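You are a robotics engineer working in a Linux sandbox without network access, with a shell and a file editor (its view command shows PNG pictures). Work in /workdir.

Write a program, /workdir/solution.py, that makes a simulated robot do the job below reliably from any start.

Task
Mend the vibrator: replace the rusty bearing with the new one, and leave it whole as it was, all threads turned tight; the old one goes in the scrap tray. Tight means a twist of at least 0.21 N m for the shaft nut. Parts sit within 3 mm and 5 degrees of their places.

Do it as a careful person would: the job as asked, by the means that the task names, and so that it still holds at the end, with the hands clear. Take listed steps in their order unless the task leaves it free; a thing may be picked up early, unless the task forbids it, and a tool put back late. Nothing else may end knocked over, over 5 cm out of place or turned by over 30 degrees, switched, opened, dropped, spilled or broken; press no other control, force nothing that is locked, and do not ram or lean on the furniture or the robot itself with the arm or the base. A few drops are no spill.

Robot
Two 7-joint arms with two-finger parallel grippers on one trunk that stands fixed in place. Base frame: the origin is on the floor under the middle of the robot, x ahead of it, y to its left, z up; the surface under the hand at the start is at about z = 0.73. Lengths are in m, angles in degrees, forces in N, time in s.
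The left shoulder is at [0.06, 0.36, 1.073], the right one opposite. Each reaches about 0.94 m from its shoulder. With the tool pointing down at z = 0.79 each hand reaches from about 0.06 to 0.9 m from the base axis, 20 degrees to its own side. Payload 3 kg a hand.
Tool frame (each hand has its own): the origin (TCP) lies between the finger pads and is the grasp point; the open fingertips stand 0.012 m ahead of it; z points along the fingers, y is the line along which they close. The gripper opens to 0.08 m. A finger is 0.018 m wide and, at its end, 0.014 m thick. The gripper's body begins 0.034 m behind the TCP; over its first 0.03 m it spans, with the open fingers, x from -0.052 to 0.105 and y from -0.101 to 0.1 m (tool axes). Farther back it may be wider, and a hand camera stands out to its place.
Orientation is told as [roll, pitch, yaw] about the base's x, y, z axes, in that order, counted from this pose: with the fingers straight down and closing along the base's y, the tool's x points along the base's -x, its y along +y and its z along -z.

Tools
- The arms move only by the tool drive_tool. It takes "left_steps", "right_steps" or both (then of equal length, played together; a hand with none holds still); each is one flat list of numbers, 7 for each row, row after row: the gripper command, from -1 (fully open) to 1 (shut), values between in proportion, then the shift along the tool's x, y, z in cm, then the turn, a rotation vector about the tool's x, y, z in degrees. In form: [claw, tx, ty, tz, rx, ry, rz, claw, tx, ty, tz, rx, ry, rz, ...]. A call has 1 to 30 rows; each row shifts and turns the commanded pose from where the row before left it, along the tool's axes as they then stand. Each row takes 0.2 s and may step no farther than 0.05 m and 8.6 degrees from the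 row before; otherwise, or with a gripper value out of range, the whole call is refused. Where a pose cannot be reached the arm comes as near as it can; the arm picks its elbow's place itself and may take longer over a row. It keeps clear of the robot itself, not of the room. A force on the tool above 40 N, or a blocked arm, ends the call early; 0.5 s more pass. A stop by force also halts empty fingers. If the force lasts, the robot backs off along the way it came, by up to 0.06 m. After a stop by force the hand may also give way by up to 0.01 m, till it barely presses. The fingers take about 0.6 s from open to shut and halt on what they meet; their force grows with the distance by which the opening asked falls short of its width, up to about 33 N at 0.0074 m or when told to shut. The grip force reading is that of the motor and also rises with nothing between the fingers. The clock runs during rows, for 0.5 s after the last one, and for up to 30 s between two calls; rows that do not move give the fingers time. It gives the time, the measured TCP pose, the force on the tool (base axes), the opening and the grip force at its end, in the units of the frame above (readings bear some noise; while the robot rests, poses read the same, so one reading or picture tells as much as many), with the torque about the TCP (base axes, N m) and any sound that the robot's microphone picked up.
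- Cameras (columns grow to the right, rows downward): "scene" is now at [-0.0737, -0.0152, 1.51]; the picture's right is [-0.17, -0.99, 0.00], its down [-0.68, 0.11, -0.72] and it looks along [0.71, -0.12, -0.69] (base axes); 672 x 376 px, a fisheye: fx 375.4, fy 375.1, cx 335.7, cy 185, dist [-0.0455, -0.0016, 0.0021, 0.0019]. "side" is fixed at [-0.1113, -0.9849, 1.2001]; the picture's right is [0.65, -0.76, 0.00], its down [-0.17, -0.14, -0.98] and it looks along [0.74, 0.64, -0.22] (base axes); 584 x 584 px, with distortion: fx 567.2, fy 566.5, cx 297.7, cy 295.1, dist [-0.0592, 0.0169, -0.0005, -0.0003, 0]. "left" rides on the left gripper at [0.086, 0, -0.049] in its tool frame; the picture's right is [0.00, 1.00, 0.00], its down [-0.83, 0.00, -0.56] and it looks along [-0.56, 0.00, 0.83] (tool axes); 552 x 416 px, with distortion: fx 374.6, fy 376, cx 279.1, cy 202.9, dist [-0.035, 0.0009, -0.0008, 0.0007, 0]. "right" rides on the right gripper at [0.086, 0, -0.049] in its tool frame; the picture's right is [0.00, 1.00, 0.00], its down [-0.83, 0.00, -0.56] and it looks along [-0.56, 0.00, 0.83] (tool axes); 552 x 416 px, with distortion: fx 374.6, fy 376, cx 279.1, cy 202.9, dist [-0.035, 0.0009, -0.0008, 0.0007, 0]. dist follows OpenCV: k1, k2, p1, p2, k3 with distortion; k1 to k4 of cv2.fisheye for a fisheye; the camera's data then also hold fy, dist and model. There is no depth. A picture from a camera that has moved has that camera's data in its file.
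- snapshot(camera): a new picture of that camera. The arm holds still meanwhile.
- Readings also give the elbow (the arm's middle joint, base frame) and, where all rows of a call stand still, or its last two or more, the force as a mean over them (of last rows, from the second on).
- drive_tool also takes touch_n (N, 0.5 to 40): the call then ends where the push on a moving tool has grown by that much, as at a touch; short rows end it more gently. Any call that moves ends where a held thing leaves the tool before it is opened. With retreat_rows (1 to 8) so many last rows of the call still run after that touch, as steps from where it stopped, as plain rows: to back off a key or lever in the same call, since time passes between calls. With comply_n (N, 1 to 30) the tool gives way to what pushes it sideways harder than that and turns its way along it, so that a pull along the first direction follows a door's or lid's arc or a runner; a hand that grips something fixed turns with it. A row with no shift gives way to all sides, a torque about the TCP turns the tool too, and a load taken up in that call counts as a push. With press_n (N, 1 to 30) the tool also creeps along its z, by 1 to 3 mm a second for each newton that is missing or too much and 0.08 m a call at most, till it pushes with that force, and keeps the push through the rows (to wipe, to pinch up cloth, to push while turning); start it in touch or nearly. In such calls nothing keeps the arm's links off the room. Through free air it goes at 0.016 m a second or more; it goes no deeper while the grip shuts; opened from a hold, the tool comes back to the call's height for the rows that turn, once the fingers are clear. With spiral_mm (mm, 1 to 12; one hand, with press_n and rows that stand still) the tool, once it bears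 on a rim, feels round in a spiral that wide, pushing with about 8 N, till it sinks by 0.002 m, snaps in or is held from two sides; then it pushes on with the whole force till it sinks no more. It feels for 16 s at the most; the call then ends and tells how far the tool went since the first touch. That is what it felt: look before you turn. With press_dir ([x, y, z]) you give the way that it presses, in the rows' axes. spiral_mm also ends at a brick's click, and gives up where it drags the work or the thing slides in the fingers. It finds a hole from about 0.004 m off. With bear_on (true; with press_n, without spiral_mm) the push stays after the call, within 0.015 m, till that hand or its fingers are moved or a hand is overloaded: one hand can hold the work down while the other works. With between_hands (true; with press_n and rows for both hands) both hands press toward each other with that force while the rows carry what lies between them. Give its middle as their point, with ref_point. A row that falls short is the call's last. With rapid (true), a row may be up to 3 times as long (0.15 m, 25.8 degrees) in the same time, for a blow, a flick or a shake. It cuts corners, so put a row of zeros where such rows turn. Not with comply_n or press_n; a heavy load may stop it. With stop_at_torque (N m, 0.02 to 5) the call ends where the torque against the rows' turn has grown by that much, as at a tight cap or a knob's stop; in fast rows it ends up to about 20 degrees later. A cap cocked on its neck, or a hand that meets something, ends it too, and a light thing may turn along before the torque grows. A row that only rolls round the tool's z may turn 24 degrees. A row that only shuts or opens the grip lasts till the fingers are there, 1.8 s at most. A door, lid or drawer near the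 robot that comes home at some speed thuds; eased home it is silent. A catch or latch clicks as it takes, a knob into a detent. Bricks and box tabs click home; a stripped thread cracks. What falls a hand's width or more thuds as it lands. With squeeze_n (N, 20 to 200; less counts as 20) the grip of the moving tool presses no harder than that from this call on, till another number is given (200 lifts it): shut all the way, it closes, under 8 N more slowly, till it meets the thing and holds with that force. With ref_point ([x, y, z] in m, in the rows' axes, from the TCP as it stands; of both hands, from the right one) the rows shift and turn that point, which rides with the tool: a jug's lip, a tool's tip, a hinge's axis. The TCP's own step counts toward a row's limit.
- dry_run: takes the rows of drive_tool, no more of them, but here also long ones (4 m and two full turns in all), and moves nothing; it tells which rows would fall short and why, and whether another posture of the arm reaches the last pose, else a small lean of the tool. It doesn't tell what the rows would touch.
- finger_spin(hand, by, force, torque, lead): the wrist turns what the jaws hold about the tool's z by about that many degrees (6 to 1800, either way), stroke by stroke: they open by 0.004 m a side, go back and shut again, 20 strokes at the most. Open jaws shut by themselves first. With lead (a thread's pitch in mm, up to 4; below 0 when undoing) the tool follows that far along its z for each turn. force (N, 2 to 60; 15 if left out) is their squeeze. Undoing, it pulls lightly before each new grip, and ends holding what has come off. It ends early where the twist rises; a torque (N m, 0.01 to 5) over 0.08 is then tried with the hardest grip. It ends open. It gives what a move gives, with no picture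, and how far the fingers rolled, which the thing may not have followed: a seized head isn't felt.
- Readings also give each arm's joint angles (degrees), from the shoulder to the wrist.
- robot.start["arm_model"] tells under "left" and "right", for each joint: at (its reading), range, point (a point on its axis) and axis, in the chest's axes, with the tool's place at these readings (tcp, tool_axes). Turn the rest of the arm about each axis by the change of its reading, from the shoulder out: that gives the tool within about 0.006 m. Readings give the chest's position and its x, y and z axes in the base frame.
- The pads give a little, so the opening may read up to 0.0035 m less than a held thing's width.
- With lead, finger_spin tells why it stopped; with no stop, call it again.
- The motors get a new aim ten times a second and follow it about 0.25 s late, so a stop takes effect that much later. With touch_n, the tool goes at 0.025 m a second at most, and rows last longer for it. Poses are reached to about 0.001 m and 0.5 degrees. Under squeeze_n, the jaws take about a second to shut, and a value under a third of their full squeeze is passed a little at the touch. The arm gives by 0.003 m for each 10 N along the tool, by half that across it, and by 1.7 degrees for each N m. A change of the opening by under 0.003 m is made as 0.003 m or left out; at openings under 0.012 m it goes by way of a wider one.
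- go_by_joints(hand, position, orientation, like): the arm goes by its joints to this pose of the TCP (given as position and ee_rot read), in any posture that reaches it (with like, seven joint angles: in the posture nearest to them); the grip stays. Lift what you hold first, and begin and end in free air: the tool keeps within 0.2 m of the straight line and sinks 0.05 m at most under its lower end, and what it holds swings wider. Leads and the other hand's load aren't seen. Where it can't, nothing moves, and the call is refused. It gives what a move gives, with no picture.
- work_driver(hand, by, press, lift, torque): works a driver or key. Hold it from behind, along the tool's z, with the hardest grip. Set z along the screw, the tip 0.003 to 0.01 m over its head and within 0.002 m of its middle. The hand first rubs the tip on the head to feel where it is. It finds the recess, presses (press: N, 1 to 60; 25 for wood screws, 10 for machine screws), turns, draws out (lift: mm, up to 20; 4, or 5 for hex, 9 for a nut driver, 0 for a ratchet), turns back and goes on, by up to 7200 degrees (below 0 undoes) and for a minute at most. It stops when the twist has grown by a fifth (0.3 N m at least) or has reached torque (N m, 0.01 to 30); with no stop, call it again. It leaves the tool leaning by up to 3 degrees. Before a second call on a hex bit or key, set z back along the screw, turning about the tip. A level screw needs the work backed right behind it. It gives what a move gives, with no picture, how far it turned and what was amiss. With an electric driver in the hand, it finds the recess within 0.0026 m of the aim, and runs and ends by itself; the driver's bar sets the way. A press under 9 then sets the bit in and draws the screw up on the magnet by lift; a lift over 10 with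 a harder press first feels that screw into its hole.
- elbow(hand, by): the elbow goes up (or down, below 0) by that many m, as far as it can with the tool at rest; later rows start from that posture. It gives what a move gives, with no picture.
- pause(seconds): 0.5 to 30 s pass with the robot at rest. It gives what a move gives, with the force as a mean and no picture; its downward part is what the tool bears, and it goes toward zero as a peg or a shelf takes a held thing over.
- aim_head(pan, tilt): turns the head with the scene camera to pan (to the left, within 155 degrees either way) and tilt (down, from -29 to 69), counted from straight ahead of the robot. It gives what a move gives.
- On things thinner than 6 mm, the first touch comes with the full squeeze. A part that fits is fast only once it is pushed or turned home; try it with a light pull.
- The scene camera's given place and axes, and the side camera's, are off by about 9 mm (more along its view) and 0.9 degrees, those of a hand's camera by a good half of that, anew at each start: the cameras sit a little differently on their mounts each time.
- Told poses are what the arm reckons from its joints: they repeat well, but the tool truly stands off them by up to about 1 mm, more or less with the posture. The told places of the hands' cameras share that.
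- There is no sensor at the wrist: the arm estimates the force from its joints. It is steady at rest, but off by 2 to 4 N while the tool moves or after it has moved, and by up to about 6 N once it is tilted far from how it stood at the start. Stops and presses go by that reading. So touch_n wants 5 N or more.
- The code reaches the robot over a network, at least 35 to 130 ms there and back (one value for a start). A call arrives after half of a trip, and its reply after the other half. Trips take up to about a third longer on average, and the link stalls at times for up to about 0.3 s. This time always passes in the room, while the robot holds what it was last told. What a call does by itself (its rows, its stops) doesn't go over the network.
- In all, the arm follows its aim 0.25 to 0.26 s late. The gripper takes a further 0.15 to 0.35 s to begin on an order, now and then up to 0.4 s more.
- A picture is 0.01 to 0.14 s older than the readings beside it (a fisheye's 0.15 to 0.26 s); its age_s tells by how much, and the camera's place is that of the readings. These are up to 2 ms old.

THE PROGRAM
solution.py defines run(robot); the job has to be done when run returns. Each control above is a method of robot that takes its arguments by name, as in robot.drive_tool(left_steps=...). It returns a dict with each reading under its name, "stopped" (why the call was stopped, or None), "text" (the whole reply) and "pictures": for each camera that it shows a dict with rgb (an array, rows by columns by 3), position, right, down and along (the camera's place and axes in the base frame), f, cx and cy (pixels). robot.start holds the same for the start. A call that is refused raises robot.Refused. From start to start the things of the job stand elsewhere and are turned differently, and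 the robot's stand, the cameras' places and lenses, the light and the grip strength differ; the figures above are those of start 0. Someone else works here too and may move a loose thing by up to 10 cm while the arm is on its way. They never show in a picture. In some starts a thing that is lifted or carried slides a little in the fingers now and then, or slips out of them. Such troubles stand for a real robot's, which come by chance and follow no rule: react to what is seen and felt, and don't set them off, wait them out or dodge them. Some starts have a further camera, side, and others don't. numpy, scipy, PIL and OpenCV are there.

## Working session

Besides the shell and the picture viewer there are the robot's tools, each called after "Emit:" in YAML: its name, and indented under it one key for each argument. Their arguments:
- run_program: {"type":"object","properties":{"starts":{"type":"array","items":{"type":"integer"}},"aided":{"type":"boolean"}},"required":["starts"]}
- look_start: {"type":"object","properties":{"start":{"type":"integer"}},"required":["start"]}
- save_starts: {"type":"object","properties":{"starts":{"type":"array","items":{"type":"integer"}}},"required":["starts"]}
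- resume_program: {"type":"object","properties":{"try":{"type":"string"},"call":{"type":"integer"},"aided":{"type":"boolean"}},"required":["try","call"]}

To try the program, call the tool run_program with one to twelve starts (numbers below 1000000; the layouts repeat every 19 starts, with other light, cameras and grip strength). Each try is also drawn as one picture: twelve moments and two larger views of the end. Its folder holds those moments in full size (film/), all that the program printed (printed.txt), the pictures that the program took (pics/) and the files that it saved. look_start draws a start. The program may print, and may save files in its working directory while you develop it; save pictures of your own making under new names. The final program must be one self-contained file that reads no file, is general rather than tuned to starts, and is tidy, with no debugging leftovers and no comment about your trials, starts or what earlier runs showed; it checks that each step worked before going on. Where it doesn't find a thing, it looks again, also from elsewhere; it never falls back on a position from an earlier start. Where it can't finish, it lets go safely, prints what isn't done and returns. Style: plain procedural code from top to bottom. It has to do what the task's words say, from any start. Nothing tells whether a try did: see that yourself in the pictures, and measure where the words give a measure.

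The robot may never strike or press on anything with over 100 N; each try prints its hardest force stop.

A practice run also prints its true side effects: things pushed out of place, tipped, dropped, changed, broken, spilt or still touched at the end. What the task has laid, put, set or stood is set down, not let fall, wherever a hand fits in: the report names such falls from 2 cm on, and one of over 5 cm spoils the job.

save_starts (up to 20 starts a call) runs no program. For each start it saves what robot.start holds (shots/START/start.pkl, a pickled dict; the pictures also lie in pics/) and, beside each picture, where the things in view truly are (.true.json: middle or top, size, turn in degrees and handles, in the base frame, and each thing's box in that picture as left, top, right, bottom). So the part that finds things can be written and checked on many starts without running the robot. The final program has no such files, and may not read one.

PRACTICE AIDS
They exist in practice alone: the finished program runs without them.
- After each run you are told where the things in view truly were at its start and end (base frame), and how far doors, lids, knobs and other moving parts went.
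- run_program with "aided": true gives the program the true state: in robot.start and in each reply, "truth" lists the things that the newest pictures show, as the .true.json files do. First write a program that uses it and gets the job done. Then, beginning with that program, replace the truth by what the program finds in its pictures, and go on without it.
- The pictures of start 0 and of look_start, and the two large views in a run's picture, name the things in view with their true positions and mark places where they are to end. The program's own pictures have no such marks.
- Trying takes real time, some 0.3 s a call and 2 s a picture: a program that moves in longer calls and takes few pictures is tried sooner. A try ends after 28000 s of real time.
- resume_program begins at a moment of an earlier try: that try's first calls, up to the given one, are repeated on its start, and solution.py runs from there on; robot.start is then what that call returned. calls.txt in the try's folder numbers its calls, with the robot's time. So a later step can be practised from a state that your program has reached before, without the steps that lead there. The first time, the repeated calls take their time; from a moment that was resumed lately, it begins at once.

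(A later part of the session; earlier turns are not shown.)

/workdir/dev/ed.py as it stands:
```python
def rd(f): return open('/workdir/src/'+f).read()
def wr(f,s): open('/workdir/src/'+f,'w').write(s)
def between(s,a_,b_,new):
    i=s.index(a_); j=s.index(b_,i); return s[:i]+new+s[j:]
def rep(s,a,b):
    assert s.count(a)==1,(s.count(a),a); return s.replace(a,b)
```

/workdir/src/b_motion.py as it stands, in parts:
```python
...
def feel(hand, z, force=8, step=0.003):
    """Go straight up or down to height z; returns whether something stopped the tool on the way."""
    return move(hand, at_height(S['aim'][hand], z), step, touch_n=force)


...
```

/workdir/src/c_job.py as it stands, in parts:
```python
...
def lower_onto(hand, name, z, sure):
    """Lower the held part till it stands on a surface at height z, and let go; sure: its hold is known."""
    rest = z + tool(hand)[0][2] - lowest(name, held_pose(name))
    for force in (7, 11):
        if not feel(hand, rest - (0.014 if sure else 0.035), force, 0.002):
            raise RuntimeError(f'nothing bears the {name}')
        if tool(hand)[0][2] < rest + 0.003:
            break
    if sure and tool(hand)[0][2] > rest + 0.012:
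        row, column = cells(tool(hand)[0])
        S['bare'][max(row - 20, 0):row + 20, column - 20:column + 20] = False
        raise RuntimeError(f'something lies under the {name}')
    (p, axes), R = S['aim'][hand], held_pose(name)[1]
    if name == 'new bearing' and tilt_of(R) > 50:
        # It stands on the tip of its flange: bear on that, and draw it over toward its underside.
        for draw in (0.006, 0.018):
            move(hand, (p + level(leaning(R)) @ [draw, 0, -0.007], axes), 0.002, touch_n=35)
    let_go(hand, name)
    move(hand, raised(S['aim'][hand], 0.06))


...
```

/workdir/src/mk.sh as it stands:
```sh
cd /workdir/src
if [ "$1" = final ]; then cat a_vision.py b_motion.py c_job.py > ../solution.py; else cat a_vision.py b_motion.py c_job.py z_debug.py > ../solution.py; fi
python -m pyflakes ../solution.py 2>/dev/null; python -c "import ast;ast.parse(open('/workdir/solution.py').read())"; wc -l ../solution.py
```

```bash
cd /workdir; grep -E "^(K|start)" runs/040_start234/trace.txt; tail -5 runs/040_start234/trace.txt | cut -c1-200; echo 037_start229 > dev/r3.txt;  grep -n "TIGHT" -B8 runs/037_start229/trace.txt | cut -c1-220 | tail -10
```

```text
start [-88.0, -89.0, 145.0] 160.10000000000002
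K -2.4 0.21 0.0291 [-88.0, -89.0, 144.0]
K -4.5 0.25 0.0291 [-88.0, -89.0, 144.0]
K -6.3 0.18 0.0291 [-88.0, -89.0, 144.0]
K -8.6 0.17 0.0288 [-88.0, -89.0, 144.0]
K -10.7 0.18 0.0288 [-88.0, -89.0, 144.0]
K -13.0 0.04 0.0285 [-88.0, -89.0, 144.0]
K -14.6 -0.11 0.0282 [-88.0, -89.0, 144.0]
K -17.0 -0.02 0.0279 [-88.0, -89.0, 144.0]
K -18.8 -0.02 0.0276 [-88.0, -89.0, 145.0]
K -20.8 -0.09 0.0273 [-88.0, -89.0, 145.0]
K -22.2 0.22 0.0273 [-88.0, -89.0, 144.0]
K -24.1 0.38 0.0273 [-88.0, -90.0, 144.0]
K -26.1 0.52 0.0273 [-89.0, -90.0, 143.0]
K -28.0 0.55 0.0276 [-89.0, -90.0, 142.0]
K -30.0 0.51 0.0279 [-89.0, -91.0, 141.0]
K -31.9 0.54 0.0279 [-90.0, -91.0, 141.0]
K -34.0 0.44 0.0282 [-90.0, -91.0, 140.0]
K -36.0 0.22 0.0285 [-90.0, -92.0, 140.0]
K -38.0 0.31 0.0285 [-90.0, -92.0, 139.0]
K -40.0 0.26 0.0288 [-91.0, -92.0, 139.0]
K -42.2 0.22 0.0288 [-91.0, -92.0, 139.0]
K -44.2 0.18 0.0291 [-91.0, -92.0, 138.0]
#27 [995] _run<run<<module><_run_code r n=4  p [0.6801, -0.0999, 0.8899] e [-0.1, -0.1, -167.8] F [0.1, -1.7, -1.5] Mz 0.22 o 0.0288 g 34.8 
K -42.2 0.22 0.0288 [-91.0, -92.0, 139.0]
#28 [996] _run<run<<module><_run_code r n=4  p [0.6801, -0.0999, 0.8899] e [-0.1, 0.0, -169.8] F [0.8, -0.6, -0.5] Mz 0.18 o 0.0291 g 34.7 
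K -44.2 0.18 0.0291 [-91.0, -92.0, 138.0]
END 996.5 calls 28 pics 1 cpu 1
455-#345 [656] tighten<tighten<put_on<persist r n=4  p [0.7301, -0.0002, 0.8885] e [0.2, -0.3, -167.4] F [0.2, -1.4, -0.6] Mz 0.13 o 0.0273 g 40.8 
456-#346 [656] tighten<tighten<put_on<persist r n=30 {'stop_at_torque': 0.25} p [0.7302, -0.0002, 0.8884] e [0.1, -0.3, -177.0] F [1.0, 1.0, -0.3] Mz -0.17 o 0.0273 g 40.5 stopped in row 3 (right hand): the torque grew b
457-#347 [658] tighten<tighten<put_on<persist r n=4  p [0.7301, -0.0002, 0.8884] e [0.1, -0.3, -178.9] F [-0.1, -0.5, -0.2] Mz 0.21 o 0.0273 g 40.8 
458-#348 [659] tighten<tighten<put_on<persist r n=4  p [0.7301, -0.0002, 0.8884] e [0.0, -0.4, 178.4] F [1.7, 2.1, -1.0] Mz 0.28 o 0.0273 g 40.5 
459-#349 [661] tighten<tighten<put_on<persist r n=4  p [0.7301, -0.0002, 0.8884] e [0.0, -0.4, 175.3] F [-0.1, 0.0, 1.2] Mz 0.21 o 0.0273 g 41.1 
460-#350 [662] tighten<tighten<put_on<persist r n=4  p [0.7301, -0.0001, 0.8884] e [0.0, -0.4, 172.4] F [-0.1, -1.5, 1.4] Mz 0.22 o 0.0273 g 41.2 
461-#351 [663] tighten<tighten<put_on<persist r n=4  p [0.7301, -0.0001, 0.8884] e [0.0, -0.4, 169.5] F [1.7, 1.7, 0.0] Mz 0.37 o 0.0273 g 41.3 
462-#352 [665] tighten<tighten<put_on<persist r n=4  p [0.7299, -0.0001, 0.8884] e [0.1, -0.3, 166.4] F [-3.0, -1.8, 0.0] Mz 0.32 o 0.0278 g 41.5 
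463:TIGHT 0.0278 0.32 41.5
```

Emit:
resume_program:
  try: "037_start229"
  call: 352
  aided: true

```text
start 229: the program ran to its end; ended at 705 s after 53 calls; force stops 0; side effects: vb nut is still touched; picture: runs/041_start229/film.png
truly, at the start (base frame, m): new bearing middle [0.78, 0.12, 0.74], turned 162.0 degrees; weight cover middle [0.73, 0.0, 0.867], turned -90.0 degrees; scrap tray top [0.753, 0.284, 0.734], turned -86.0 degrees; scrap tray middle [0.753, 0.284, 0.745], turned -86.0 degrees
truly, at the end (base frame, m): new bearing middle [0.73, 0.0, 0.827], turned -90.0 degrees; spacer collar middle [0.73, 0.0, 0.843], turned -90.0 degrees; half-moon weight middle [0.719, 0.001, 0.855], turned -95.0 degrees; half-moon weight middle [0.719, 0.001, 0.867], turned -95.0 degrees; shaft nut middle [0.73, 0.0, 0.881], turned -130.0 degrees; weight cover middle [0.559, -0.359, 0.786], turned -90.0 degrees; rusty bearing middle [0.757, 0.278, 0.744], turned -36.0 degrees; scrap tray top [0.753, 0.284, 0.734], turned -86.0 degrees; scrap tray middle [0.753, 0.284, 0.745], turned -86.0 degrees; leaflet middle [1.015, -0.172, 0.863], turned -80.0 degrees
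```

```bash
cd /workdir; grep -E "^(K|start)" runs/041_start229/trace.txt; cat runs/041_start229/printed.txt | tail; ls runs/041_start229; grep -rn -i "nut" runs/037_start229/*.txt | grep -v trace | head
```

```text
start [-92.0, -92.0, -123.0] 166.40052359691475
K -1.3 0.21 0.0291 [-92.0, -92.0, -123.0]
K -3.5 0.06 0.0291 [-92.0, -92.0, -123.0]
K -5.4 0.23 0.0291 [-92.0, -92.0, -123.0]
K -7.5 0.04 0.0289 [-92.0, -92.0, -123.0]
K -9.8 0.06 0.0286 [-92.0, -92.0, -123.0]
K -11.9 0.01 0.0283 [-92.0, -92.0, -123.0]
K -13.9 0.0 0.0281 [-92.0, -92.0, -123.0]
K -15.8 -0.06 0.0278 [-92.0, -92.0, -123.0]
K -18.0 -0.05 0.0276 [-92.0, -92.0, -123.0]
K -19.7 0.05 0.0273 [-92.0, -92.0, -123.0]
K -21.4 0.51 0.0273 [-92.0, -92.0, -123.0]
K -23.1 0.4 0.0273 [-92.0, -92.0, -124.0]
K -25.0 0.67 0.0273 [-93.0, -93.0, -125.0]
K -26.9 0.43 0.0276 [-93.0, -93.0, -126.0]
K -28.8 0.43 0.0276 [-94.0, -94.0, -126.0]
K -31.1 0.34 0.0278 [-94.0, -94.0, -127.0]
K -33.0 0.45 0.0281 [-94.0, -94.0, -128.0]
K -35.0 0.56 0.0283 [-94.0, -95.0, -128.0]
K -37.0 0.33 0.0286 [-94.0, -95.0, -129.0]
K -39.0 0.4 0.0286 [-95.0, -95.0, -129.0]
K -41.1 0.32 0.0289 [-95.0, -95.0, -130.0]
K -43.3 0.24 0.0291 [-95.0, -95.0, -130.0]
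calls.txt
film
film.png
log.pkl
pics
printed.txt
solution.py
state.pkl
trace.txt
```

```bash
cd /workdir; cat src/b_motion.py
```

```text
# ---------------------------------------------------------------- room for the hands

SIDE = {'right': 1, 'left': -1}
UPPER_ARM, LOWER_ARM = 0.3265, 0.3925
STUD_TOP = TABLE + 0.161
SEAT = {'cover': 0.080, 'nut': 0.143, 'upper weight': 0.131, 'lower weight': 0.119, 'spacer': 0.107,
        'old bearing': 0.087, 'new bearing': 0.087}
MAP_CORNER, MAP_CELL, MAP_SHAPE = np.array([0.1, -0.9]), 0.004, (300, 450)


def cells(points):
    index = np.round((points[..., :2] - MAP_CORNER) / MAP_CELL).astype(np.int32)
    return np.clip(index, 0, np.array(MAP_SHAPE, np.int32) - 1)


def grown(grid, by):
    size = 2 * round(by / MAP_CELL) + 1
    return cv2.dilate(grid, cv2.getStructuringElement(cv2.MORPH_ELLIPSE, (size, size)))


def loose_things(without):
    return {name: pose[0] for name, pose in S['at'].items() if name != without and name not in S['stack']}


def terrain(without, margin):
    """A map of the heights of the table and all on it but one part, grown sideways by margin."""
    top = np.maximum(S['leaflet'], TABLE)

    def add(outline, z, filled=True):
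        layer, corners = np.zeros_like(top), [np.ascontiguousarray(cells(outline)[:, ::-1])]
        if filled:
            cv2.fillPoly(layer, corners, z)
        else:
            cv2.polylines(layer, corners, True, z, 2)
        np.maximum(top, layer, out=top)

    bolts = [(circle(0.007) + corner, 0.016) for corner in box(0.13, 0.13)]
    motor = [(box(0.16, 0.16), 0.008), (circle(0.058), 0.08), (box(0.04, 0.052) + [0.06, 0], 0.06),
             (circle(0.046), 0.087), (circle(0.008), STUD_TOP - TABLE)]
    stack = [(circle(PARTS[name]['radius']), SEAT[name] + PARTS[name]['height'])
             for name in S['stack'] if name != without]
    for yaw in S['motor yaws']:
        for outline, height in motor + bolts + stack:
            add(S['axis'][:2] + outline @ level(yaw)[:2, :2].T, TABLE + height)
    for name in loose_things(without):
        points = place(S['at'][name], PARTS[name]['points'])
        add(hull(points[:, :2]), points[:, 2].max(), filled=name != 'tray')
    return grown(top, margin)


def block(xs, ys, zs):
    spans = [np.linspace(a, b, int(abs(b - a) / 0.012) + 2) for a, b in (xs, ys, zs)]
    return np.stack(np.meshgrid(*spans), -1).reshape(-1, 3)


HAND = np.vstack([block((-0.022, 0.022), (-0.102, 0.102), (-0.034, -0.045)),
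                  block((-0.032, 0.032), (-0.102, 0.102), (-0.06, -0.1)),
                  block((-0.052, -0.03), (-0.03, 0.03), (-0.045, -0.075)),
                  block((0.03, 0.106), (-0.025, 0.025), (-0.034, -0.075)),
                  block((-0.05, 0.05), (-0.05, 0.05), (-0.11, -0.16))])
JAW = np.vstack([block((-0.009, 0.009), (0, 0.014), (0.012, -0.01)),
                 block((-0.011, 0.011), (0.012, 0.036), (-0.028, -0.034))])
FOREARM = block((-0.2, 0.05), (-0.05, 0.05), (-0.075, -0.07))


def shoulder(hand):
    return np.array(S['now']['chest position']) + [0.06, -0.36 * SIDE[hand], 0]


def heading(hand, point):
    x, y = point[:2] - shoulder(hand)[:2]
    return np.degrees(np.arctan2(y, x))


def mid_yaw(hand, point):
    """The tool's yaw at this point with the wrist midway between its stops."""
    return heading(hand, point) + 45 * SIDE[hand]


def wrist_yaw(hand, pose):
    middle = mid_yaw(hand, pose[0])
    return middle + wrap(np.degrees(np.arctan2(-pose[1][0, 1], pose[1][1, 1])) - middle)


def lean(axes):
    return 180 - tilt_of(axes)


def wrist_centre(hand, pose):
    behind = pose[0] - 0.207 * pose[1][:, 2]
    inward = shoulder(hand) - behind
    inward -= pose[1][:, 2] * (inward @ pose[1][:, 2])
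    return behind + 0.088 * inward / np.linalg.norm(inward)


def in_reach(hand, pose, spare=0.012):
    """Whether the arm gets here with so much length to spare, clear of the other arm and of the wrist's limits."""
    wrist = wrist_centre(hand, pose)
    x, y, z = wrist - shoulder(hand)
    stretch = np.linalg.norm([x, y, z])
    from_other_arm = np.linalg.norm((pose[0] - shoulder(hand) * [1, -1, 1])[:2])
    if not 0.3 < stretch < UPPER_ARM + LOWER_ARM - spare or from_other_arm < 0.27:
        return False
    slope = np.arccos((stretch ** 2 + LOWER_ARM ** 2 - UPPER_ARM ** 2) / (2 * stretch * LOWER_ARM))
    forearm = level(heading(hand, wrist)) @ turn([0, np.degrees(slope - np.arcsin(z / stretch)) + 12, 0])
    _, aside, above = pose[1][:, 2] @ forearm
    twist = abs(wrist_yaw(hand, pose) - mid_yaw(hand, pose[0]))
    outward = pose[1][:2, 2] @ level(heading(hand, pose[0]))[:2, 0]
    return (lean(pose[1]) < 10 or abs(aside) - 0.7 * above > 0.15) and twist < 145 and outward > -0.25


def clearance(hand, pose, opening, room, load=np.zeros((0, 3))):
    """How far hand, forearm and load (points in the tool's frame) stay above the map room."""
    jaw = JAW + [0, opening / 2, 0]
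    wrist = wrist_centre(hand, pose)
    points = np.vstack([place(pose, np.vstack([HAND + [0, 0, 0.004], jaw, jaw * [1, -1, 1], load])),
                        place((wrist, level(heading(hand, wrist))), FOREARM)])
    return (points[:, 2] - room[tuple(cells(points).T)]).min()


def crowded(name, points):
    """Which of these points bring the part near some other loose thing."""
    return sum((np.linalg.norm(points[..., :2] - p[:2], axis=-1) < PARTS[name]['radius'] + PARTS[other]['radius'] + 0.03
                for other, p in loose_things(name).items()), np.zeros(points.shape[:-1])) > 0


def free_spots(name, wish, space):
    """Bare places with space around them for a hand; first those near wish that have a free way to the motor."""
    spots = np.argwhere(S['bare'][::5, ::5]) * 5 * MAP_CELL + MAP_CORNER
    others = [(S['axis'], 0.21)] + [(p, 0.2 if {name, other} & {'cover', 'tray'} else 0.115)
                                    for other, p in loose_things(name).items()]
    for point, gap in others:
        spots = spots[np.linalg.norm(spots - point[:2], axis=1) > gap * space]
    blocked = crowded(name, np.linspace(spots, S['axis'][:2], 20)).any(0)
    spots = spots[np.argsort(np.linalg.norm(spots - wish[:2], axis=1) + 0.12 * blocked)]
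    return np.c_[spots, np.full(len(spots), TABLE)]


# ---------------------------------------------------------------- moving the arms

def call(control, **arguments):
    try:
        reply = getattr(S['robot'], control)(**arguments)
    except S['robot'].Refused as refusal:
        raise RuntimeError(f'the robot refused {control}: {refusal}')
    S['now'].update(reply)
    return reply


def look(camera):
    return make_view(call('snapshot', camera=camera)['pictures'][camera], camera, S['now'])


def tool(hand):
    return told_pose(S['now'], hand)


def raised(pose, by):
    return pose[0] + UP * by, pose[1]


def at_height(pose, z):
    return raised(pose, z - pose[0][2])


def poses_between(hand, start, goal, step):
    """The way from one pose to another; where the tool's lean changes, it bows toward the shoulder."""
    yaw0, yaw1 = wrist_yaw(hand, start), wrist_yaw(hand, goal)
    rest = level(-yaw0) @ start[1]
    tip = Rotation.from_matrix(rest.T @ level(-yaw1) @ goal[1]).as_rotvec(degrees=True)
    inward = (shoulder(hand) - (start[0] + goal[0]) / 2) * [1, 1, 0]
    bow = np.clip(min(0.005 * (np.linalg.norm(tip) - 12), np.linalg.norm(inward) - 0.5), 0, None)
    count = int(max((np.linalg.norm(goal[0] - start[0]) + 3 * bow) / step,
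                    (abs(yaw1 - yaw0) + np.linalg.norm(tip)) / 8)) + 1
    return [(start[0] + (goal[0] - start[0]) * t + inward / np.linalg.norm(inward) * bow * np.sin(np.pi * t),
             level(yaw0 + (yaw1 - yaw0) * t) @ rest @ turn(tip * t)) for t in np.linspace(0, 1, count + 1)]


def rows_along(hand, poses):
    steps = [compose(inverse(a), b) for a, b in zip(poses, poses[1:])]
    return [[S['claw'][hand], *shift * 100, *Rotation.from_matrix(R).as_rotvec(degrees=True)]
            for shift, R in steps] + still(hand)


def still(hand, count=1):
    return [[S['claw'][hand], 0, 0, 0, 0, 0, 0]] * count


def drive(hand, rows, **options):
    """Play rows and keep track of the commanded pose. Returns whether an asked-for stop ended them."""
    for first in range(0, len(rows), 30):
        some = rows[first:first + 30]
        reply = call('drive_tool', **{hand + '_steps': [float(number) for row in some for number in row]}, **options)
        stopped = reply['stopped'] or ''
        last = re.search(r'row (\d+)', stopped)
        for row in some[:int(last[1]) - 1 if last else None]:
            S['aim'][hand] = compose(S['aim'][hand], (np.array(row[1:4]) / 100, turn(row[4:])))
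        S['heard'] += re.findall(r'heard: (.*)', reply['text'])
        if "row's line" in stopped:
            S['aim'][hand] = tool(hand)[0], S['aim'][hand][1]
        elif stopped or 'out of reach' in reply['text']:
            S['aim'][hand] = tool(hand)
        if 'asked' in stopped:
            return True
        if stopped:
            raise RuntimeError(stopped.split(';')[0])
        if np.linalg.norm(tool(hand)[0] - S['aim'][hand][0]) > 0.03:
            S['aim'][hand] = tool(hand)
    return False


def follow(hand, poses, **options):
    touched = drive(hand, rows_along(hand, poses), **options)
    if not options and np.linalg.norm(tool(hand)[0] - poses[-1][0]) > 0.01:
        raise RuntimeError(f'the {hand} arm fell short')
    return touched


def move(hand, goal, step=0.04, **options):
    return follow(hand, poses_between(hand, S['aim'][hand], goal, step), **options)


def settle(hand, goal):
    """Go to a pose, and take up what friction in the joints leaves of the way."""
    for attempt in range(3):
        p, R = tool(hand)
        askew = np.degrees(Rotation.from_matrix(R.T @ goal[1]).magnitude()) > 0.8
        if np.linalg.norm((goal[0] - p)[:2]) < 0.0005 and abs(goal[0][2] - p[2]) < 0.001 and not askew:
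            break
        if attempt:
            S['aim'][hand] = goal[0] + 0.7 * (p - goal[0]), R if askew else goal[1]
        move(hand, goal)


def feel(hand, z, force=8, step=0.003):
    """Go straight up or down to height z; returns whether something stopped the tool on the way."""
    return move(hand, at_height(S['aim'][hand], z), step, touch_n=force)


def travel(hand, goal):
    """Go over all that is in the way. A held part takes a low way clear of other things and ends above the goal."""
    start, opening = S['aim'][hand], 0.04 * (1 - S['claw'][hand])
    name = next((name for name in S['held'] if S['held'][name][0] == hand), None)
    if name:
        load = place(S['held'][name][1], PARTS[name]['body'])
        room, opening = terrain(name, 0.016) + 0.01, S['now'][hand + '_opening']
        room = np.maximum(room, TABLE + (0.038 if name == 'old bearing' else 0.018))
        aside = [level(-45 * SIDE[hand]) @ start[1]] if lean(start[1]) > 10 else []
        detours = [(S['axis'] + level(angle) @ [gap, 0, 0], axes) for axes in (start[1], goal[1], *aside)
                   for angle in range(90, 271, 18) for gap in (0.15, 0.19, 0.27)]
    else:
        load, room, detours = np.zeros((0, 3)), np.maximum(terrain(None, 0.03) + 0.02, TABLE + 0.125), []
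    ways, step = [], 0.02 if name else 0.03
    for stops in [[]] + [[stop] for stop in detours if in_reach(hand, stop)]:
        stops = [at_height(pose, TABLE + 0.1) for pose in [start, *stops, goal]]
        poses = [pose for a, b in zip(stops, stops[1:]) for pose in poses_between(hand, a, b, step)[:-1]] + stops[-1:]
        points = np.array([p for p, _ in poses])
        gone = np.r_[0, np.cumsum(np.linalg.norm(np.diff(points, axis=0), axis=1))]
        heights = np.array([pose[0][2] - clearance(hand, pose, opening, room, load) for pose in poses])
        heights[[0, -1]] = np.maximum(heights[[0, -1]], [start[0][2], goal[0][2]])
        heights = (heights - np.abs(gone - gone[:, None]) * np.sqrt((0.046 / step) ** 2 - 1)).max(1)
        way = [at_height(*pair) for pair in zip(poses, heights)]
        risk = (heights - TABLE) ** 2 + (0.006 * crowded(name, points) if name else 0)
        ways.append((np.hypot(np.diff(gone), np.diff(heights)) @ risk[1:]
                     + 0.002 * sum(not in_reach(hand, pose, 0.004) for pose in way), way))
    way = min(ways, key=lambda way: way[0])[1]
    ends = [way[-1]] if name else poses_between(hand, way[-1], goal, 0.04)
    follow(hand, poses_between(hand, start, way[0], 0.04) + way[1:] + ends[1:])


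def claw_for(opening):
    return float(np.clip(1 - opening / 0.04, -1, 1))


def jaws(hand, opening):
    S['claw'][hand] = claw_for(opening)
    drive(hand, still(hand, 2))


def wound_up(hand, limit):
    """Whether the elbow has wandered sideways by more than limit, or the wrist has flipped."""
    joints = S['now'][hand + '_joint angles']
    return abs(joints[2]) > limit or abs(joints[4]) > 135 or joints[5] < 0


def park(hand):
    """Take a hand out of the way; an arm that has wound itself up goes there by its joints."""
    point = shoulder(hand) + [0.36, -0.2 * SIDE[hand], 0.04]
    yaw = float(heading(hand, point))

    def parked():
        return np.linalg.norm(tool(hand)[0] - point) < 0.02

    if not parked() and not wound_up(hand, 55):
        try:
            travel(hand, (point, tool_axes(yaw, 0)))
        except RuntimeError as mishap:
            print(f'Trouble on the way aside: {mishap}.')
    if not parked() or wound_up(hand, 25):
        drive(hand, rows_along(hand, poses_between(hand, tool(hand), at_height(tool(hand), point[2]), 0.04)))
        call('go_by_joints', hand=hand, position=point.tolist(), orientation=[0, 0, yaw],
             like=[yaw * SIDE[hand], -25, 0, 138, 0, 67, 0])
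        S['aim'][hand] = tool(hand)
```

```bash
cd /workdir; grep -l "force" runs/03[2-7]*/trace.txt | head -30; grep -h -B3 -A3 "lower_onto.*above 40\|lower_onto.*limit" runs/03[2-7]*/trace.txt | cut -c1-330 | head -40; grep -h "^Trouble" runs/03[67]*/trace.txt | sort | uniq -c | sort -rn
```

```text
runs/035_start173/trace.txt
runs/035_start212/trace.txt
runs/036_start204/trace.txt
runs/037_start225/trace.txt
#90 [171] look<check_hold<check_hold<set_down PIC right
        T shaft nut [0.419, -0.22, 0.756] -172.0 0
      held nut [419.3, -220.5, 747.7] yaw -146.3 tilt 0.3  change [0.0, 0.2, -0.1] yaw 4.2 tilt 0.3
#91 [174] follow<move<feel<lower_onto r n=17 {'touch_n': 7} p [0.4191, -0.2209, 0.7461] e [0.1, 0.0, -150.6] F [-0.6, -4.1, 1.6] Mz 0.04 o 0.0274 g 41.1 stopped in row 11 (right hand): the force on the tool passed its limit at 40 N (the readings are from after the stop);  is now the measured one
Trouble with the nut: stopped in row 11 (right hand): the force on the tool passed its limit at 40 N (the readings are from after the stop).
== make_safe []
== set_down ['nut']
--
#93 [176] look<check_hold<check_hold<set_down PIC right
        T shaft nut [0.42, -0.22, 0.757] -172.0 0
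      held nut [420.4, -220.0, 748.4] yaw -143.9 tilt 0.4  change [-0.0, -0.0, 0.0] yaw 2.4 tilt 0.0
#94 [178] follow<move<feel<lower_onto r n=18 {'touch_n': 7} p [0.4201, -0.2203, 0.7462] e [0.1, 0.0, -150.6] F [1.7, -0.8, 1.8] Mz 0.18 o 0.0274 g 41.2 stopped in row 12 (right hand): the force on the tool passed its limit at 40 N (the readings are from after the stop);  is now the measured one
Trouble with the nut: stopped in row 12 (right hand): the force on the tool passed its limit at 40 N (the readings are from after the stop).
== make_safe []
== set_down ['nut']
      2 Trouble with the spacer: the fingers missed the spacer.
      2 Trouble with the old bearing: stopped in row 4 (left hand): the held thing left the tool.
      2 Trouble with the lower weight: the fingers missed the lower weight.
      2 Trouble with the lower weight: stopped in row 11 (right hand): the held thing left the tool.
      1 Trouble with the upper weight: stopped in row 7 (right hand): the held thing left the tool.
      1 Trouble with the upper weight: stopped in row 5 (right hand): the held thing left the tool.
      1 Trouble with the upper weight: stopped in row 13 (right hand): the held thing left the tool.
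      1 Trouble with the spacer: stopped in row 18 (right hand): the held thing left the tool.
      1 Trouble with the spacer: stopped in row 13 (right hand): the held thing left the tool.
      1 Trouble with the old bearing: the fingers missed the old bearing.
      1 Trouble with the old bearing: stopped in row 20 (right hand): the held thing left the tool.
      1 Trouble with the old bearing: stopped in row 16 (right hand): the held thing left the tool.
      1 Trouble with the old bearing: stopped in row 12 (right hand): the held thing left the tool.
      1 Trouble with the nut: the fingers missed the nut.
      1 Trouble with the nut: stopped in row 9 (right hand): the held thing left the tool.
      1 Trouble with the nut: stopped in row 9 (left hand): the held thing left the tool.
      1 Trouble with the nut: stopped in row 4 (left hand): the held thing left the tool.
      1 Trouble with the nut: stopped in row 22 (right hand): the held thing left the tool.
      1 Trouble with the nut: stopped in row 12 (right hand): the force on the tool passed its limit at 40 N (the readings are from after the stop).
      1 Trouble with the nut: stopped in row 11 (right hand): the force on the tool passed its limit at 40 N (the readings are from after the stop).
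      1 Trouble with the new bearing: the fingers missed the new bearing.
      1 Trouble with the new bearing: stopped in row 4 (right hand): the held thing left the tool.
      1 Trouble with the new bearing: stopped in row 14 (right hand): the held thing left the tool.
      1 Trouble with the new bearing: stopped in row 10 (left hand): the held thing left the tool.
      1 Trouble with the lower weight: stopped in row 7 (right hand): the held thing left the tool.
      1 Trouble with the lower weight: stopped in row 4 (right hand): the held thing left the tool.
      1 Trouble with the cover: stopped in row 6 (right hand): the force on the tool passed its limit at 40 N (the readings are from after the stop).
      1 Trouble with the cover: stopped in row 17 (right hand): the held thing left the tool.
      1 Trouble with the cover: stopped in row 13 (right hand): the held thing left the tool.
      1 Trouble with the cover: it is not clear how the cover lies in the fingers.
```

```bash
cd /workdir; python - <<'E'
exec(open('/workdir/dev/ed.py').read())
s=rd('c_job.py')
s=rep(s,"if not feel(hand, rest - (0.014 if sure else 0.035), force, 0.002):","if not feel(hand, rest - (0.014 if sure else 0.035), force, 0.0012):")
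wr('c_job.py',s)
E
cp src/a_vision.py dev/a_v7.py; cp src/b_motion.py dev/b_v7.py; cp src/c_job.py dev/c_v7.py; sh src/mk.sh final; cat src/a_vision.py
```

```text
1615 ../solution.py
"""Replace the rusty bearing of the vibrator motor and put the motor together again.

Lengths are in m and angles in degrees, in the base frame. A part's pose is (p, R): p lies on the
axis of its bore, in its underside. A tool's yaw is counted on through whole turns, so that the
wrist is never wound past its stops. S holds all that is known about the robot and the parts.
"""
import re
from itertools import product

import cv2
import numpy as np
from scipy.optimize import least_squares
from scipy.spatial.transform import Rotation

S = {}
TABLE = 0.73
UP = np.array([0.0, 0.0, 1.0])


# ---------------------------------------------------------------- geometry and part models

def turn(vector):
    return Rotation.from_rotvec(vector, degrees=True).as_matrix()


def level(yaw):
    return turn([0, 0, yaw])


def tool_axes(yaw, pitch):
    return level(yaw) @ turn([0, pitch, 0]) @ np.diag([-1.0, 1.0, -1.0])


def yaw_of(R):
    return np.degrees(np.arctan2(R[1, 0] - R[0, 1], R[0, 0] + R[1, 1]))


def tilt_of(R):
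    return np.degrees(np.arccos(np.clip(R[2, 2], -1, 1)))


def leaning(R):
    """The yaw toward which the underside of a tilted part faces."""
    return np.degrees(np.arctan2(-R[1, 2], -R[0, 2]))


def wrap(angle, period=360):
    return (angle + period / 2) % period - period / 2


def circle(radius, x=0.0, corners=64, start=0.0):
    a = np.radians(start) + np.arange(corners) * 2 * np.pi / corners
    return np.c_[x + radius * np.cos(a), radius * np.sin(a)]


def box(length, width):
    return np.array([[1, 1], [-1, 1], [-1, -1], [1, -1]]) * [length / 2, width / 2]


def hull(*outlines):
    return cv2.convexHull(np.vstack(outlines).astype(np.float32))[:, 0].astype(float)


def along_outline(outline, z, spacing):
    """Evenly spaced points of a closed outline at height z, and their tangents."""
    closed = np.vstack([outline, outline[:1]])
    side = np.diff(closed, axis=0)
    ends = np.r_[0, np.cumsum(np.linalg.norm(side, axis=1))]
    count = max(12, int(ends[-1] / spacing))
    s = (np.arange(count) + 0.5) * ends[-1] / count
    i = np.searchsorted(ends, s) - 1
    tangent = side[i] / np.diff(ends)[i, None]
    points = closed[i] + tangent * (s - ends[i])[:, None]
    return np.c_[points, np.full(count, z)], np.c_[tangent, np.zeros(count)]


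def model(layers, period, hue, toppled):
    """A part made of layers (outline, from z, to z); a layer that goes down is a hole.

    period is the turn after which the part looks the same (0: round) and hue its range of hues.
    toppled lists the other ways in which it can lie, as a tip and a turn about its own axis.
    """
    radius = max(np.linalg.norm(outline, axis=1).max() for outline, _, _ in layers)
    cell = radius / 100
    heights, floors = np.zeros((2, 205, 205), np.float32)
    edges = []
    for outline, z0, z1 in layers:
        inside = cv2.fillPoly(np.zeros_like(heights), [np.round((outline / cell + 102) * 16).astype(np.int32)],
                              1, shift=4) > 0
        floors[inside & (heights == 0)] = z0
        heights[inside] = z1
        edges += [along_outline(outline, z, radius / 20) for z in {z0, z1}]
    rows, columns = 8 * np.array(np.nonzero(heights[::8, ::8]))
    points, spots = np.vstack([e[0] for e in edges]), (np.c_[columns, rows] - 102) * cell
    top, floor = (np.c_[spots, z[rows, columns]][::len(spots) // 40] for z in (heights, floors))
    return dict(radius=radius, height=float(heights.max()), heights=heights, floors=floors, period=period, hue=hue,
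                solids=[layer for layer in layers if layer[2] > layer[1]], body=np.vstack([points[::3], top, floor]),
                core=floor + (top - floor) * np.resize([0.9, 0.2, 0.6], (len(top), 1)),
                points=points, tangents=np.vstack([e[1] for e in edges]),
                toppled=[turn([0, tip, 0]) @ level(spin) for tip, spin in toppled])


def edges_of(name, pose, eye):
    """Points and tangents of a part's rims, and of the lines along which its flanks turn from the eye."""
    part, (p, R) = PARTS[name], pose
    points, tangents = [part['points']], [part['tangents']]
    for outline, z0, z1 in part['solids']:
        rays, sides = outline - ((eye - p) @ R)[:2], np.roll(outline, -1, 0) - outline
        facing = rays[:, 0] * sides[:, 1] > rays[:, 1] * sides[:, 0]
        heights = np.arange(z0, z1, part['radius'] / 20)[1:]
        for corner in outline[facing != np.roll(facing, 1)]:
            points.append(np.c_[np.tile(corner, (len(heights), 1)), heights])
            tangents.append(np.tile(UP, (len(heights), 1)))
    return p + np.vstack(points) @ R.T, np.vstack(tangents) @ R.T


HALF_MOON = hull(circle(0.038)[circle(0.038)[:, 0] > -1e-6], circle(0.015))
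WEIGHT = model([(HALF_MOON, 0, 0.012), (box(0.0122, 0.0122), 0.012, 0)], 360, (-20, 12), [(90, 0), (90, 157)])
BEARING = [(hull(circle(0.021), circle(0.009, 0.031), circle(0.009, -0.031)), 0, 0.008),
           (circle(0.0039, 0.031), 0.008, 0), (circle(0.0039, -0.031), 0.008, 0),
           (circle(0.020), 0.008, 0.020), (circle(0.0165), 0.020, 0.020),
           (circle(0.0118), 0.020, 0.020), (circle(0.0085), 0.020, 0)]
PARTS = {
    'cover': model([(circle(0.0498), 0, 0.0907), (circle(0.0126), 0.0907, 0.1126)], 0, (32, 68),
                   [(90, 0), (150, 0), (180, 0)]),
    'nut': model([(circle(0.009), 0, 0.0054), (circle(0.015, corners=12), 0.0054, 0.0164),
                  (circle(0.00425), 0.0164, 0)], 30, (28, 68), [(180, 0), (90, 15), (42, 15)]),
    'upper weight': WEIGHT,
    'lower weight': WEIGHT,
    'spacer': model([(circle(0.014), 0, 0.012), (circle(0.0085), 0.012, 0)], 0, None, [(90, 0), (27, 0)]),
    'old bearing': model(BEARING, 180, (8, 36), [(180, 0), (158, 0), (92, 67), (92, -67)]),
    'new bearing': model(BEARING, 180, (195, 245), [(180, 0), (158, 0), (92, 67), (92, -67)]),
    'tray': model([(hull(*[circle(0.01) + corner for corner in box(0.1395, 0.0995)]), 0.003, 0.0285)], 180,
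                  (-20, 12), []),
    'shaft': model([(circle(0.008), 0, 0.056), (circle(0.004), 0.056, 0.074)], 0, None, []),
}


# ---------------------------------------------------------------- cameras

def slab(*sections):
    return np.array([[x, y, z] for half, y0, y1, z in sections for x in (-half, half) for y in (y0, y1)])


FINGER = [slab((0.009, 0.0015, 0.0150, 0.0105), (0.009, 0.0015, 0.016, -0.010)),
          slab((0.0105, 0.008, 0.016, -0.005), (0.0115, 0.012, 0.038, -0.034))]


def told_pose(reading, hand):
    roll, pitch, yaw = reading[hand + '_ee_rot']
    axes = level(yaw) @ turn([0, pitch, 0]) @ turn([roll, 0, 0]) @ tool_axes(0, 0)
    return np.array(reading[hand + '_position'], float), axes


def compose(a, b):
    return a[0] + a[1] @ b[0], a[1] @ b[1]


def place(pose, points):
    return pose[0] + points @ pose[1].T


def inverse(pose):
    return -pose[1].T @ pose[0], pose[1].T


def make_view(picture, camera, reading):
    """A picture with its camera's place; that of a hand's camera follows from the tool and the mount."""
    view = dict(picture, camera=camera, image=picture['rgb'].astype(np.float32))
    view['free'] = np.ones(view['image'].shape[:2], np.float32)
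    u, _, v = np.linalg.svd(np.array([view['right'], view['down'], view['along']]).T)
    view['eye'], view['axes'] = np.array(view['position'], float), u @ v
    if camera != 'scene':
        position, axes = view['tool'] = told_pose(reading, camera)
        mount = S['mount'].setdefault(camera, compose(inverse(view['tool']), (view['eye'], view['axes'])))
        view['eye'], view['axes'] = compose(view['tool'], mount)
        for side in (-1, 1):
            for piece in FINGER:
                corners = (piece + [0, reading[camera + '_opening'] / 2, 0]) * [1, side, 1]
                outline = hull(project(view, position + corners @ axes.T))
                cv2.fillConvexPoly(view['free'], np.round(outline).astype(np.int32), 0)
    return view


def project(view, points):
    x, y, z = np.moveaxis((points - view['eye']) @ view['axes'], -1, 0)
    a, b = x / np.maximum(z, 1e-4), y / np.maximum(z, 1e-4)
    r2 = a * a + b * b + 1e-12
    if view['model'] == 'fisheye':
        angle = np.arctan(np.sqrt(r2))
        gain = angle * np.polyval([*view['dist'][::-1], 1], angle ** 2) / np.sqrt(r2)
        a, b = a * gain, b * gain
    else:
        k1, k2, p1, p2, k3 = view['dist']
        r2 = np.minimum(r2, 2)
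        gain = np.polyval([k3, k2, k1, 1], r2)
        a, b = (a * gain + 2 * p1 * a * b + p2 * (r2 + 2 * a * a),
                b * gain + 2 * p2 * a * b + p1 * (r2 + 2 * b * b))
    return np.stack([view['f'] * a + view['cx'], view['fy'] * b + view['cy']], -1)


def sample(image, pixels):
    return cv2.remap(image, np.clip(pixels, -9, 9999).astype(np.float32), None, cv2.INTER_LINEAR)


def from_above(view, corner, cell, shape, z):
    """The picture laid onto the plane at height z (rows along x), and where it shows that plane."""
    x, y = np.meshgrid(corner[0] + np.arange(shape[0]) * cell, corner[1] + np.arange(shape[1]) * cell,
                       indexing='ij')
    pixels = project(view, np.stack([x, y, np.full(x.shape, z)], -1))
    return sample(view['image'], pixels), sample(view['free'], pixels) > 0.999


def has_hue(image, camera, hues):
    """Where an image shows a clear colour in this range, with the grey table taken as white."""
    hsv = cv2.cvtColor(image / S['white'][camera], cv2.COLOR_RGB2HSV)
    return ((hsv[..., 0] - hues[0]) % 360 < hues[1] - hues[0]) & (hsv[..., 1] > 0.24) & (hsv[..., 2] > 0.12)


def hidden(points, eye, name, pose):
    """Which points the part at this pose hides from the eye."""
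    part = PARTS[name]
    start, goal = (points - pose[0]) @ pose[1], (eye - pose[0]) @ pose[1]
    way = (goal - start) / np.linalg.norm(goal - start, axis=1, keepdims=True)
    steps = np.geomspace(0.05 * part['radius'], 2 * (part['radius'] + part['height']), 50)
    ray = start[:, None] + way[:, None] * steps[:, None]
    cells = ray[..., :2] * 100 / part['radius'] + 102
    top, floor = sample(part['heights'], cells), sample(part['floors'], cells)
    body = sample((part['heights'] > 0).astype(np.float32), cells) > 0.99
    return (body & (ray[..., 2] < top - 0.0003) & (ray[..., 2] > floor + 0.0001)).any(1)


def table_matches(views, centre):
    """Pairs of rays, each in its camera's axes, that two views cast onto the same spot of the table."""
    cell, size, half, slack = 0.0008, 420, 22, 36
    corner = centre[:2] - cell * size / 2
    maps = []
    for view in views:
        image, seen = from_above(view, corner, cell, (size, size), TABLE)
        grey = np.log(image.mean(2) + 5)
        grain = (cv2.GaussianBlur(grey, (0, 0), 1.2) - cv2.GaussianBlur(grey, (0, 0), 6))
        seen = cv2.erode(seen.astype(np.uint8), np.ones((15, 15)))
        maps.append((np.clip(grain, -0.12, 0.12) * seen, cv2.erode(seen, np.ones((2 * half, 2 * half)))))
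    pairs = []
    grid = range(half + slack, size - half - slack, 30)
    for i, j in zip(*np.triu_indices(len(views), 1)):
        for r, c in ((r, c) for r in grid for c in grid if maps[i][1][r, c] and maps[j][1][r, c]):
            wide = half + slack
            alike = cv2.matchTemplate(maps[j][0][r - wide:r + wide + 1, c - wide:c + wide + 1],
                                      maps[i][0][r - half:r + half + 1, c - half:c + half + 1],
                                      cv2.TM_CCOEFF_NORMED)
            a, b = np.unravel_index(alike.argmax(), alike.shape)
            if alike[a, b] < 0.65 or min(a, b) == 0 or max(a, b) == 2 * slack:
                continue
            shift = [k - slack + (v[2] - v[0]) / (4 * v[1] - 2 * v[0] - 2 * v[2] + 1e-9)
                     for k, v in ((a, alike[a - 1:a + 2, b]), (b, alike[a, b - 1:b + 2]))]
            spots = [np.r_[corner + (np.array([r, c]) + s) * cell, TABLE] for s in (0, shift)]
            pairs.append([np.r_[k, (spot - views[k]['eye']) @ views[k]['axes']] for k, spot in zip((i, j), spots)])
    return np.array(pairs).reshape(-1, 2, 4)


def fit_mount(hand, views, centre):
    """Set the camera's mount so that the table's grain agrees in all views; returns the misfit.

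    The unknowns are the mount, the table's height and, in the last round, how far each tool stood off its told pose.
    """
    told = S['mount'][hand]
    places, axes = (np.array([view['tool'][k] for view in views]) for k in (0, 1))
    spread = np.r_[5, 5, 8, 0.5, 0.5, 0.5, 0.1, np.tile(np.repeat([0.15, 0.05], 3), len(views))]
    x = np.zeros(len(spread))

    def mount(x):
        return compose(told, (x[:3] / 1000, turn(x[3:6])))

    def misfit(x, pairs, play):
        index, off = pairs[..., 0].astype(int), play * x[7:].reshape(-1, 6)
        (offset, turned), tools = mount(x), turn(off[:, 3:]) @ axes
        eye = (places + off[:, :3] / 1000 + tools @ offset)[index]
        ray = np.einsum('npab,npb->npa', (tools @ turned)[index], pairs[..., 1:])
        spot = eye + ray * (TABLE + x[6] / 1000 - eye[..., 2:]) / ray[..., 2:]
        return np.r_[(spot[:, 0] - spot[:, 1])[:, :2].ravel() * 1000, 0.3 * x / spread]

    for play in (0, 0, 1):
        pairs = table_matches(views, centre)
        if len(pairs) < 60:
            return np.inf
        solved = least_squares(misfit, x, loss='cauchy', f_scale=0.6, args=(pairs, play))
        x = solved.x
        for view in views:
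            view['eye'], view['axes'] = compose(view['tool'], mount(x))
    S['mount'][hand] = mount(x)
    return float(np.median(np.abs(solved.fun[:-len(x)]))) / 1000


# ---------------------------------------------------------------- finding parts in a picture

def guesses(view, name, centre, reach, rest=np.eye(3)):
    """The likeliest poses of a part within reach of centre, by its colour and edges; rest tells how it lies."""
    part, eye = PARTS[name], view['eye']
    heights = part['body'] @ rest[2]
    plane, origin = centre[2] + np.ptp(heights) * 0.7, centre - UP * heights.min() * (tilt_of(rest) > 0)
    cell = max(part['radius'] / 40, min(eye[2] - plane, 0.9) / 300, 0.0008)
    half = reach + 1.5 * max(part['radius'], part['height']) + 0.02
    corner, size = centre[:2] - half, int(2 * half / cell)
    image, seen = from_above(view, corner, cell, (size, size), plane)
    image = cv2.GaussianBlur(image, (0, 0), 0.7)
    slope = np.gradient(image, axis=0) + 1j * np.gradient(image, axis=1)
    edge = (slope ** 2).sum(2) / ((np.abs(slope) ** 2).sum(2) + 80)
    edge *= cv2.erode(seen.astype(np.uint8), np.ones((7, 7)))
    edge = cv2.GaussianBlur(edge.real, (0, 0), 1) + 1j * cv2.GaussianBlur(edge.imag, (0, 0), 1)
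    paint = has_hue(image, view['camera'], part['hue']) & seen if part['hue'] else seen

    def look_up(grid, places, points):
        gain = (eye[2] - plane) / (eye[2] - origin[2] - points[:, 2])
        index = [np.clip((((places[:, k, None] + points[:, k] - eye[k]) * gain + eye[k] - corner[k]) / cell
                          + 0.5).astype(int), 0, size - 1) for k in (0, 1)]
        return grid[index[0], index[1]]

    steps = np.arange(-reach, reach + cell, 1.5 * cell)
    places = np.stack(np.meshgrid(steps, steps), -1).reshape(-1, 2)
    places = centre[:2] + places[np.linalg.norm(places, axis=1) <= reach + cell]
    around = np.vstack([part['core'][::4] @ (level(yaw) @ rest).T for yaw in range(0, 360, 90)])
    places = places[look_up(paint, places, around).mean(1) > 0.15]
    best, best_yaw = np.full(len(places), -1.0), np.zeros(len(places))
    for yaw in np.arange(0, (part['period'] or 1) if abs(rest[2, 2]) > 0.99 else 360, 6):
        R = level(yaw) @ rest
        points, tangents = (values[::3] for values in edges_of(name, (origin, R), eye))
        shown = ~hidden(points, eye, name, (origin, R))
        course = ((tangents + (eye - points) * tangents[:, 2:] / (points - eye)[:, 2:]) @ [1, 1j, 0])[shown]
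        score = -(look_up(edge, places, points[shown] - origin) @ np.exp(-2j * np.angle(course))).real / shown.sum()
        score += 0.3 * look_up(paint, places, part['core'] @ R.T).mean(1)
        best_yaw[score > best] = yaw
        best = np.maximum(best, score)
    found = []
    while len(found) < 4 and len(best) and best.max() > 0:
        i = best.argmax()
        found.append(((np.r_[places[i], origin[2]], level(best_yaw[i]) @ rest), best[i]))
        best[np.linalg.norm(places - places[i], axis=1) < 0.3 * part['radius']] = 0
    return found


def edges_near(view, name, pose, pivot, others):
    """The picture's edges on either side of each edge point that the part shows at this pose.

    Returns their strengths and offsets (px), how each point moves across its edge as the part
    shifts and turns about pivot, and the offset that still counts as a match.
    """
    points, tangents = edges_of(name, pose, view['eye'])
    shown = ~np.any([hidden(points, view['eye'], *thing) for thing in [(name, pose), *others]], axis=0)
    pixels = project(view, points)
    tangent = project(view, points + 1e-4 * tangents) - pixels
    tangent /= np.linalg.norm(tangent, axis=1, keepdims=True) + 1e-12
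    normal = tangent[:, ::-1] * [1, -1]
    shown &= sample(view['free'], pixels[:, None] + normal[:, None] * [[-3], [0], [3]]).min(1) > 0.999
    if shown.sum() < 25:
        return None
    points, pixels, tangent, normal = points[shown], pixels[shown], tangent[shown], normal[shown]
    offsets = np.arange(-16, 16.1, 0.5)
    line = pixels[:, None] + normal[:, None] * offsets[:, None]

    def strength(way, other_way):
        step = sum(sample(view['image'], line + (k * other_way + way)[:, None])
                   - sample(view['image'], line + (k * other_way - way)[:, None]) for k in (-1, 0, 1))
        return np.linalg.norm(step, axis=2) / 3

    edge = np.maximum(strength(normal, tangent) - strength(tangent, normal), 0)
    edge *= sample(cv2.erode(view['free'], np.ones((5, 5))), line) > 0.999
    peak, where = np.zeros_like(edge), np.tile(offsets, (len(edge), 1))
    inner, before, after = edge[:, 1:-1], edge[:, :-2], edge[:, 2:]
    peak[:, 1:-1] = ((inner > before) & (inner >= after)) * inner ** 2 / (inner ** 2 + 15 ** 2)
    where[:, 1:-1] += 0.25 * np.clip((after - before) / np.maximum(2 * inner - before - after, 1e-6), -1, 1)
    motions = [*np.eye(3), *(np.cross(axis, points - pivot) for axis in np.eye(3))]
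    slopes = np.stack([((project(view, points + 1e-5 * m) - pixels) * normal).sum(1) / 1e-5 for m in motions], 1)
    tolerance = np.maximum(1.2, 0.0004 * view['f'] / np.linalg.norm(points - view['eye'], axis=1))
    return peak, where, slopes, tolerance[:, None]


def fit(views, name, pose, leeway, others=(), blur=3.0):
    """Pull a part's edges onto those of the pictures; others are the things that may hide it.

    leeway tells how far the pose may be off: shifts (mm) and turns along the base's axes.
    Returns the pose and how well the edges agree, from 0 to 1; of several views, in the second best.
    """
    part, (p, R) = PARTS[name], pose
    unit = np.array(leeway, float) * np.repeat([0.001, np.pi / 180], 3)
    moved, middle = np.zeros(6), UP * part['height'] * 0.7
    for width in (blur, blur / 2, 1.0, 0.8):
        pivot = p + R @ middle
        found = [edges for view in views if (edges := edges_near(view, name, (p, R), pivot, others))]
        if len(found) < min(len(views), 2):
            return (p, R), 0.0
        peak, where, slopes, _ = (np.vstack(values) for values in zip(*found))
        slopes, step = slopes * unit, np.zeros(6)
        for _ in range(8):
            pull = peak * np.exp(-0.5 * ((where - (slopes @ step)[:, None]) / width) ** 2)
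            trust = pull.sum(1) / (pull.sum(1) + 0.2)
            target = (pull * where).sum(1) / (pull.sum(1) + 1e-9)
            weighted = slopes.T * trust / (4 * width ** 2)
            step = np.linalg.solve(weighted @ slopes + np.eye(6), weighted @ target - moved)
        moved += step
        R = turn(np.degrees(step[3:] * unit[3:])) @ R
        p = pivot + step[:3] * unit[:3] - R @ middle
    agreement = [(peak * np.exp(-0.5 * ((where - (slopes @ (step * unit))[:, None]) / tolerance) ** 2)).max(1).sum()
                 / max(len(peak), 0.3 * len(part['points'])) for peak, where, slopes, tolerance in found]
    return (p, R), float(sorted(agreement)[-2:][0])
```

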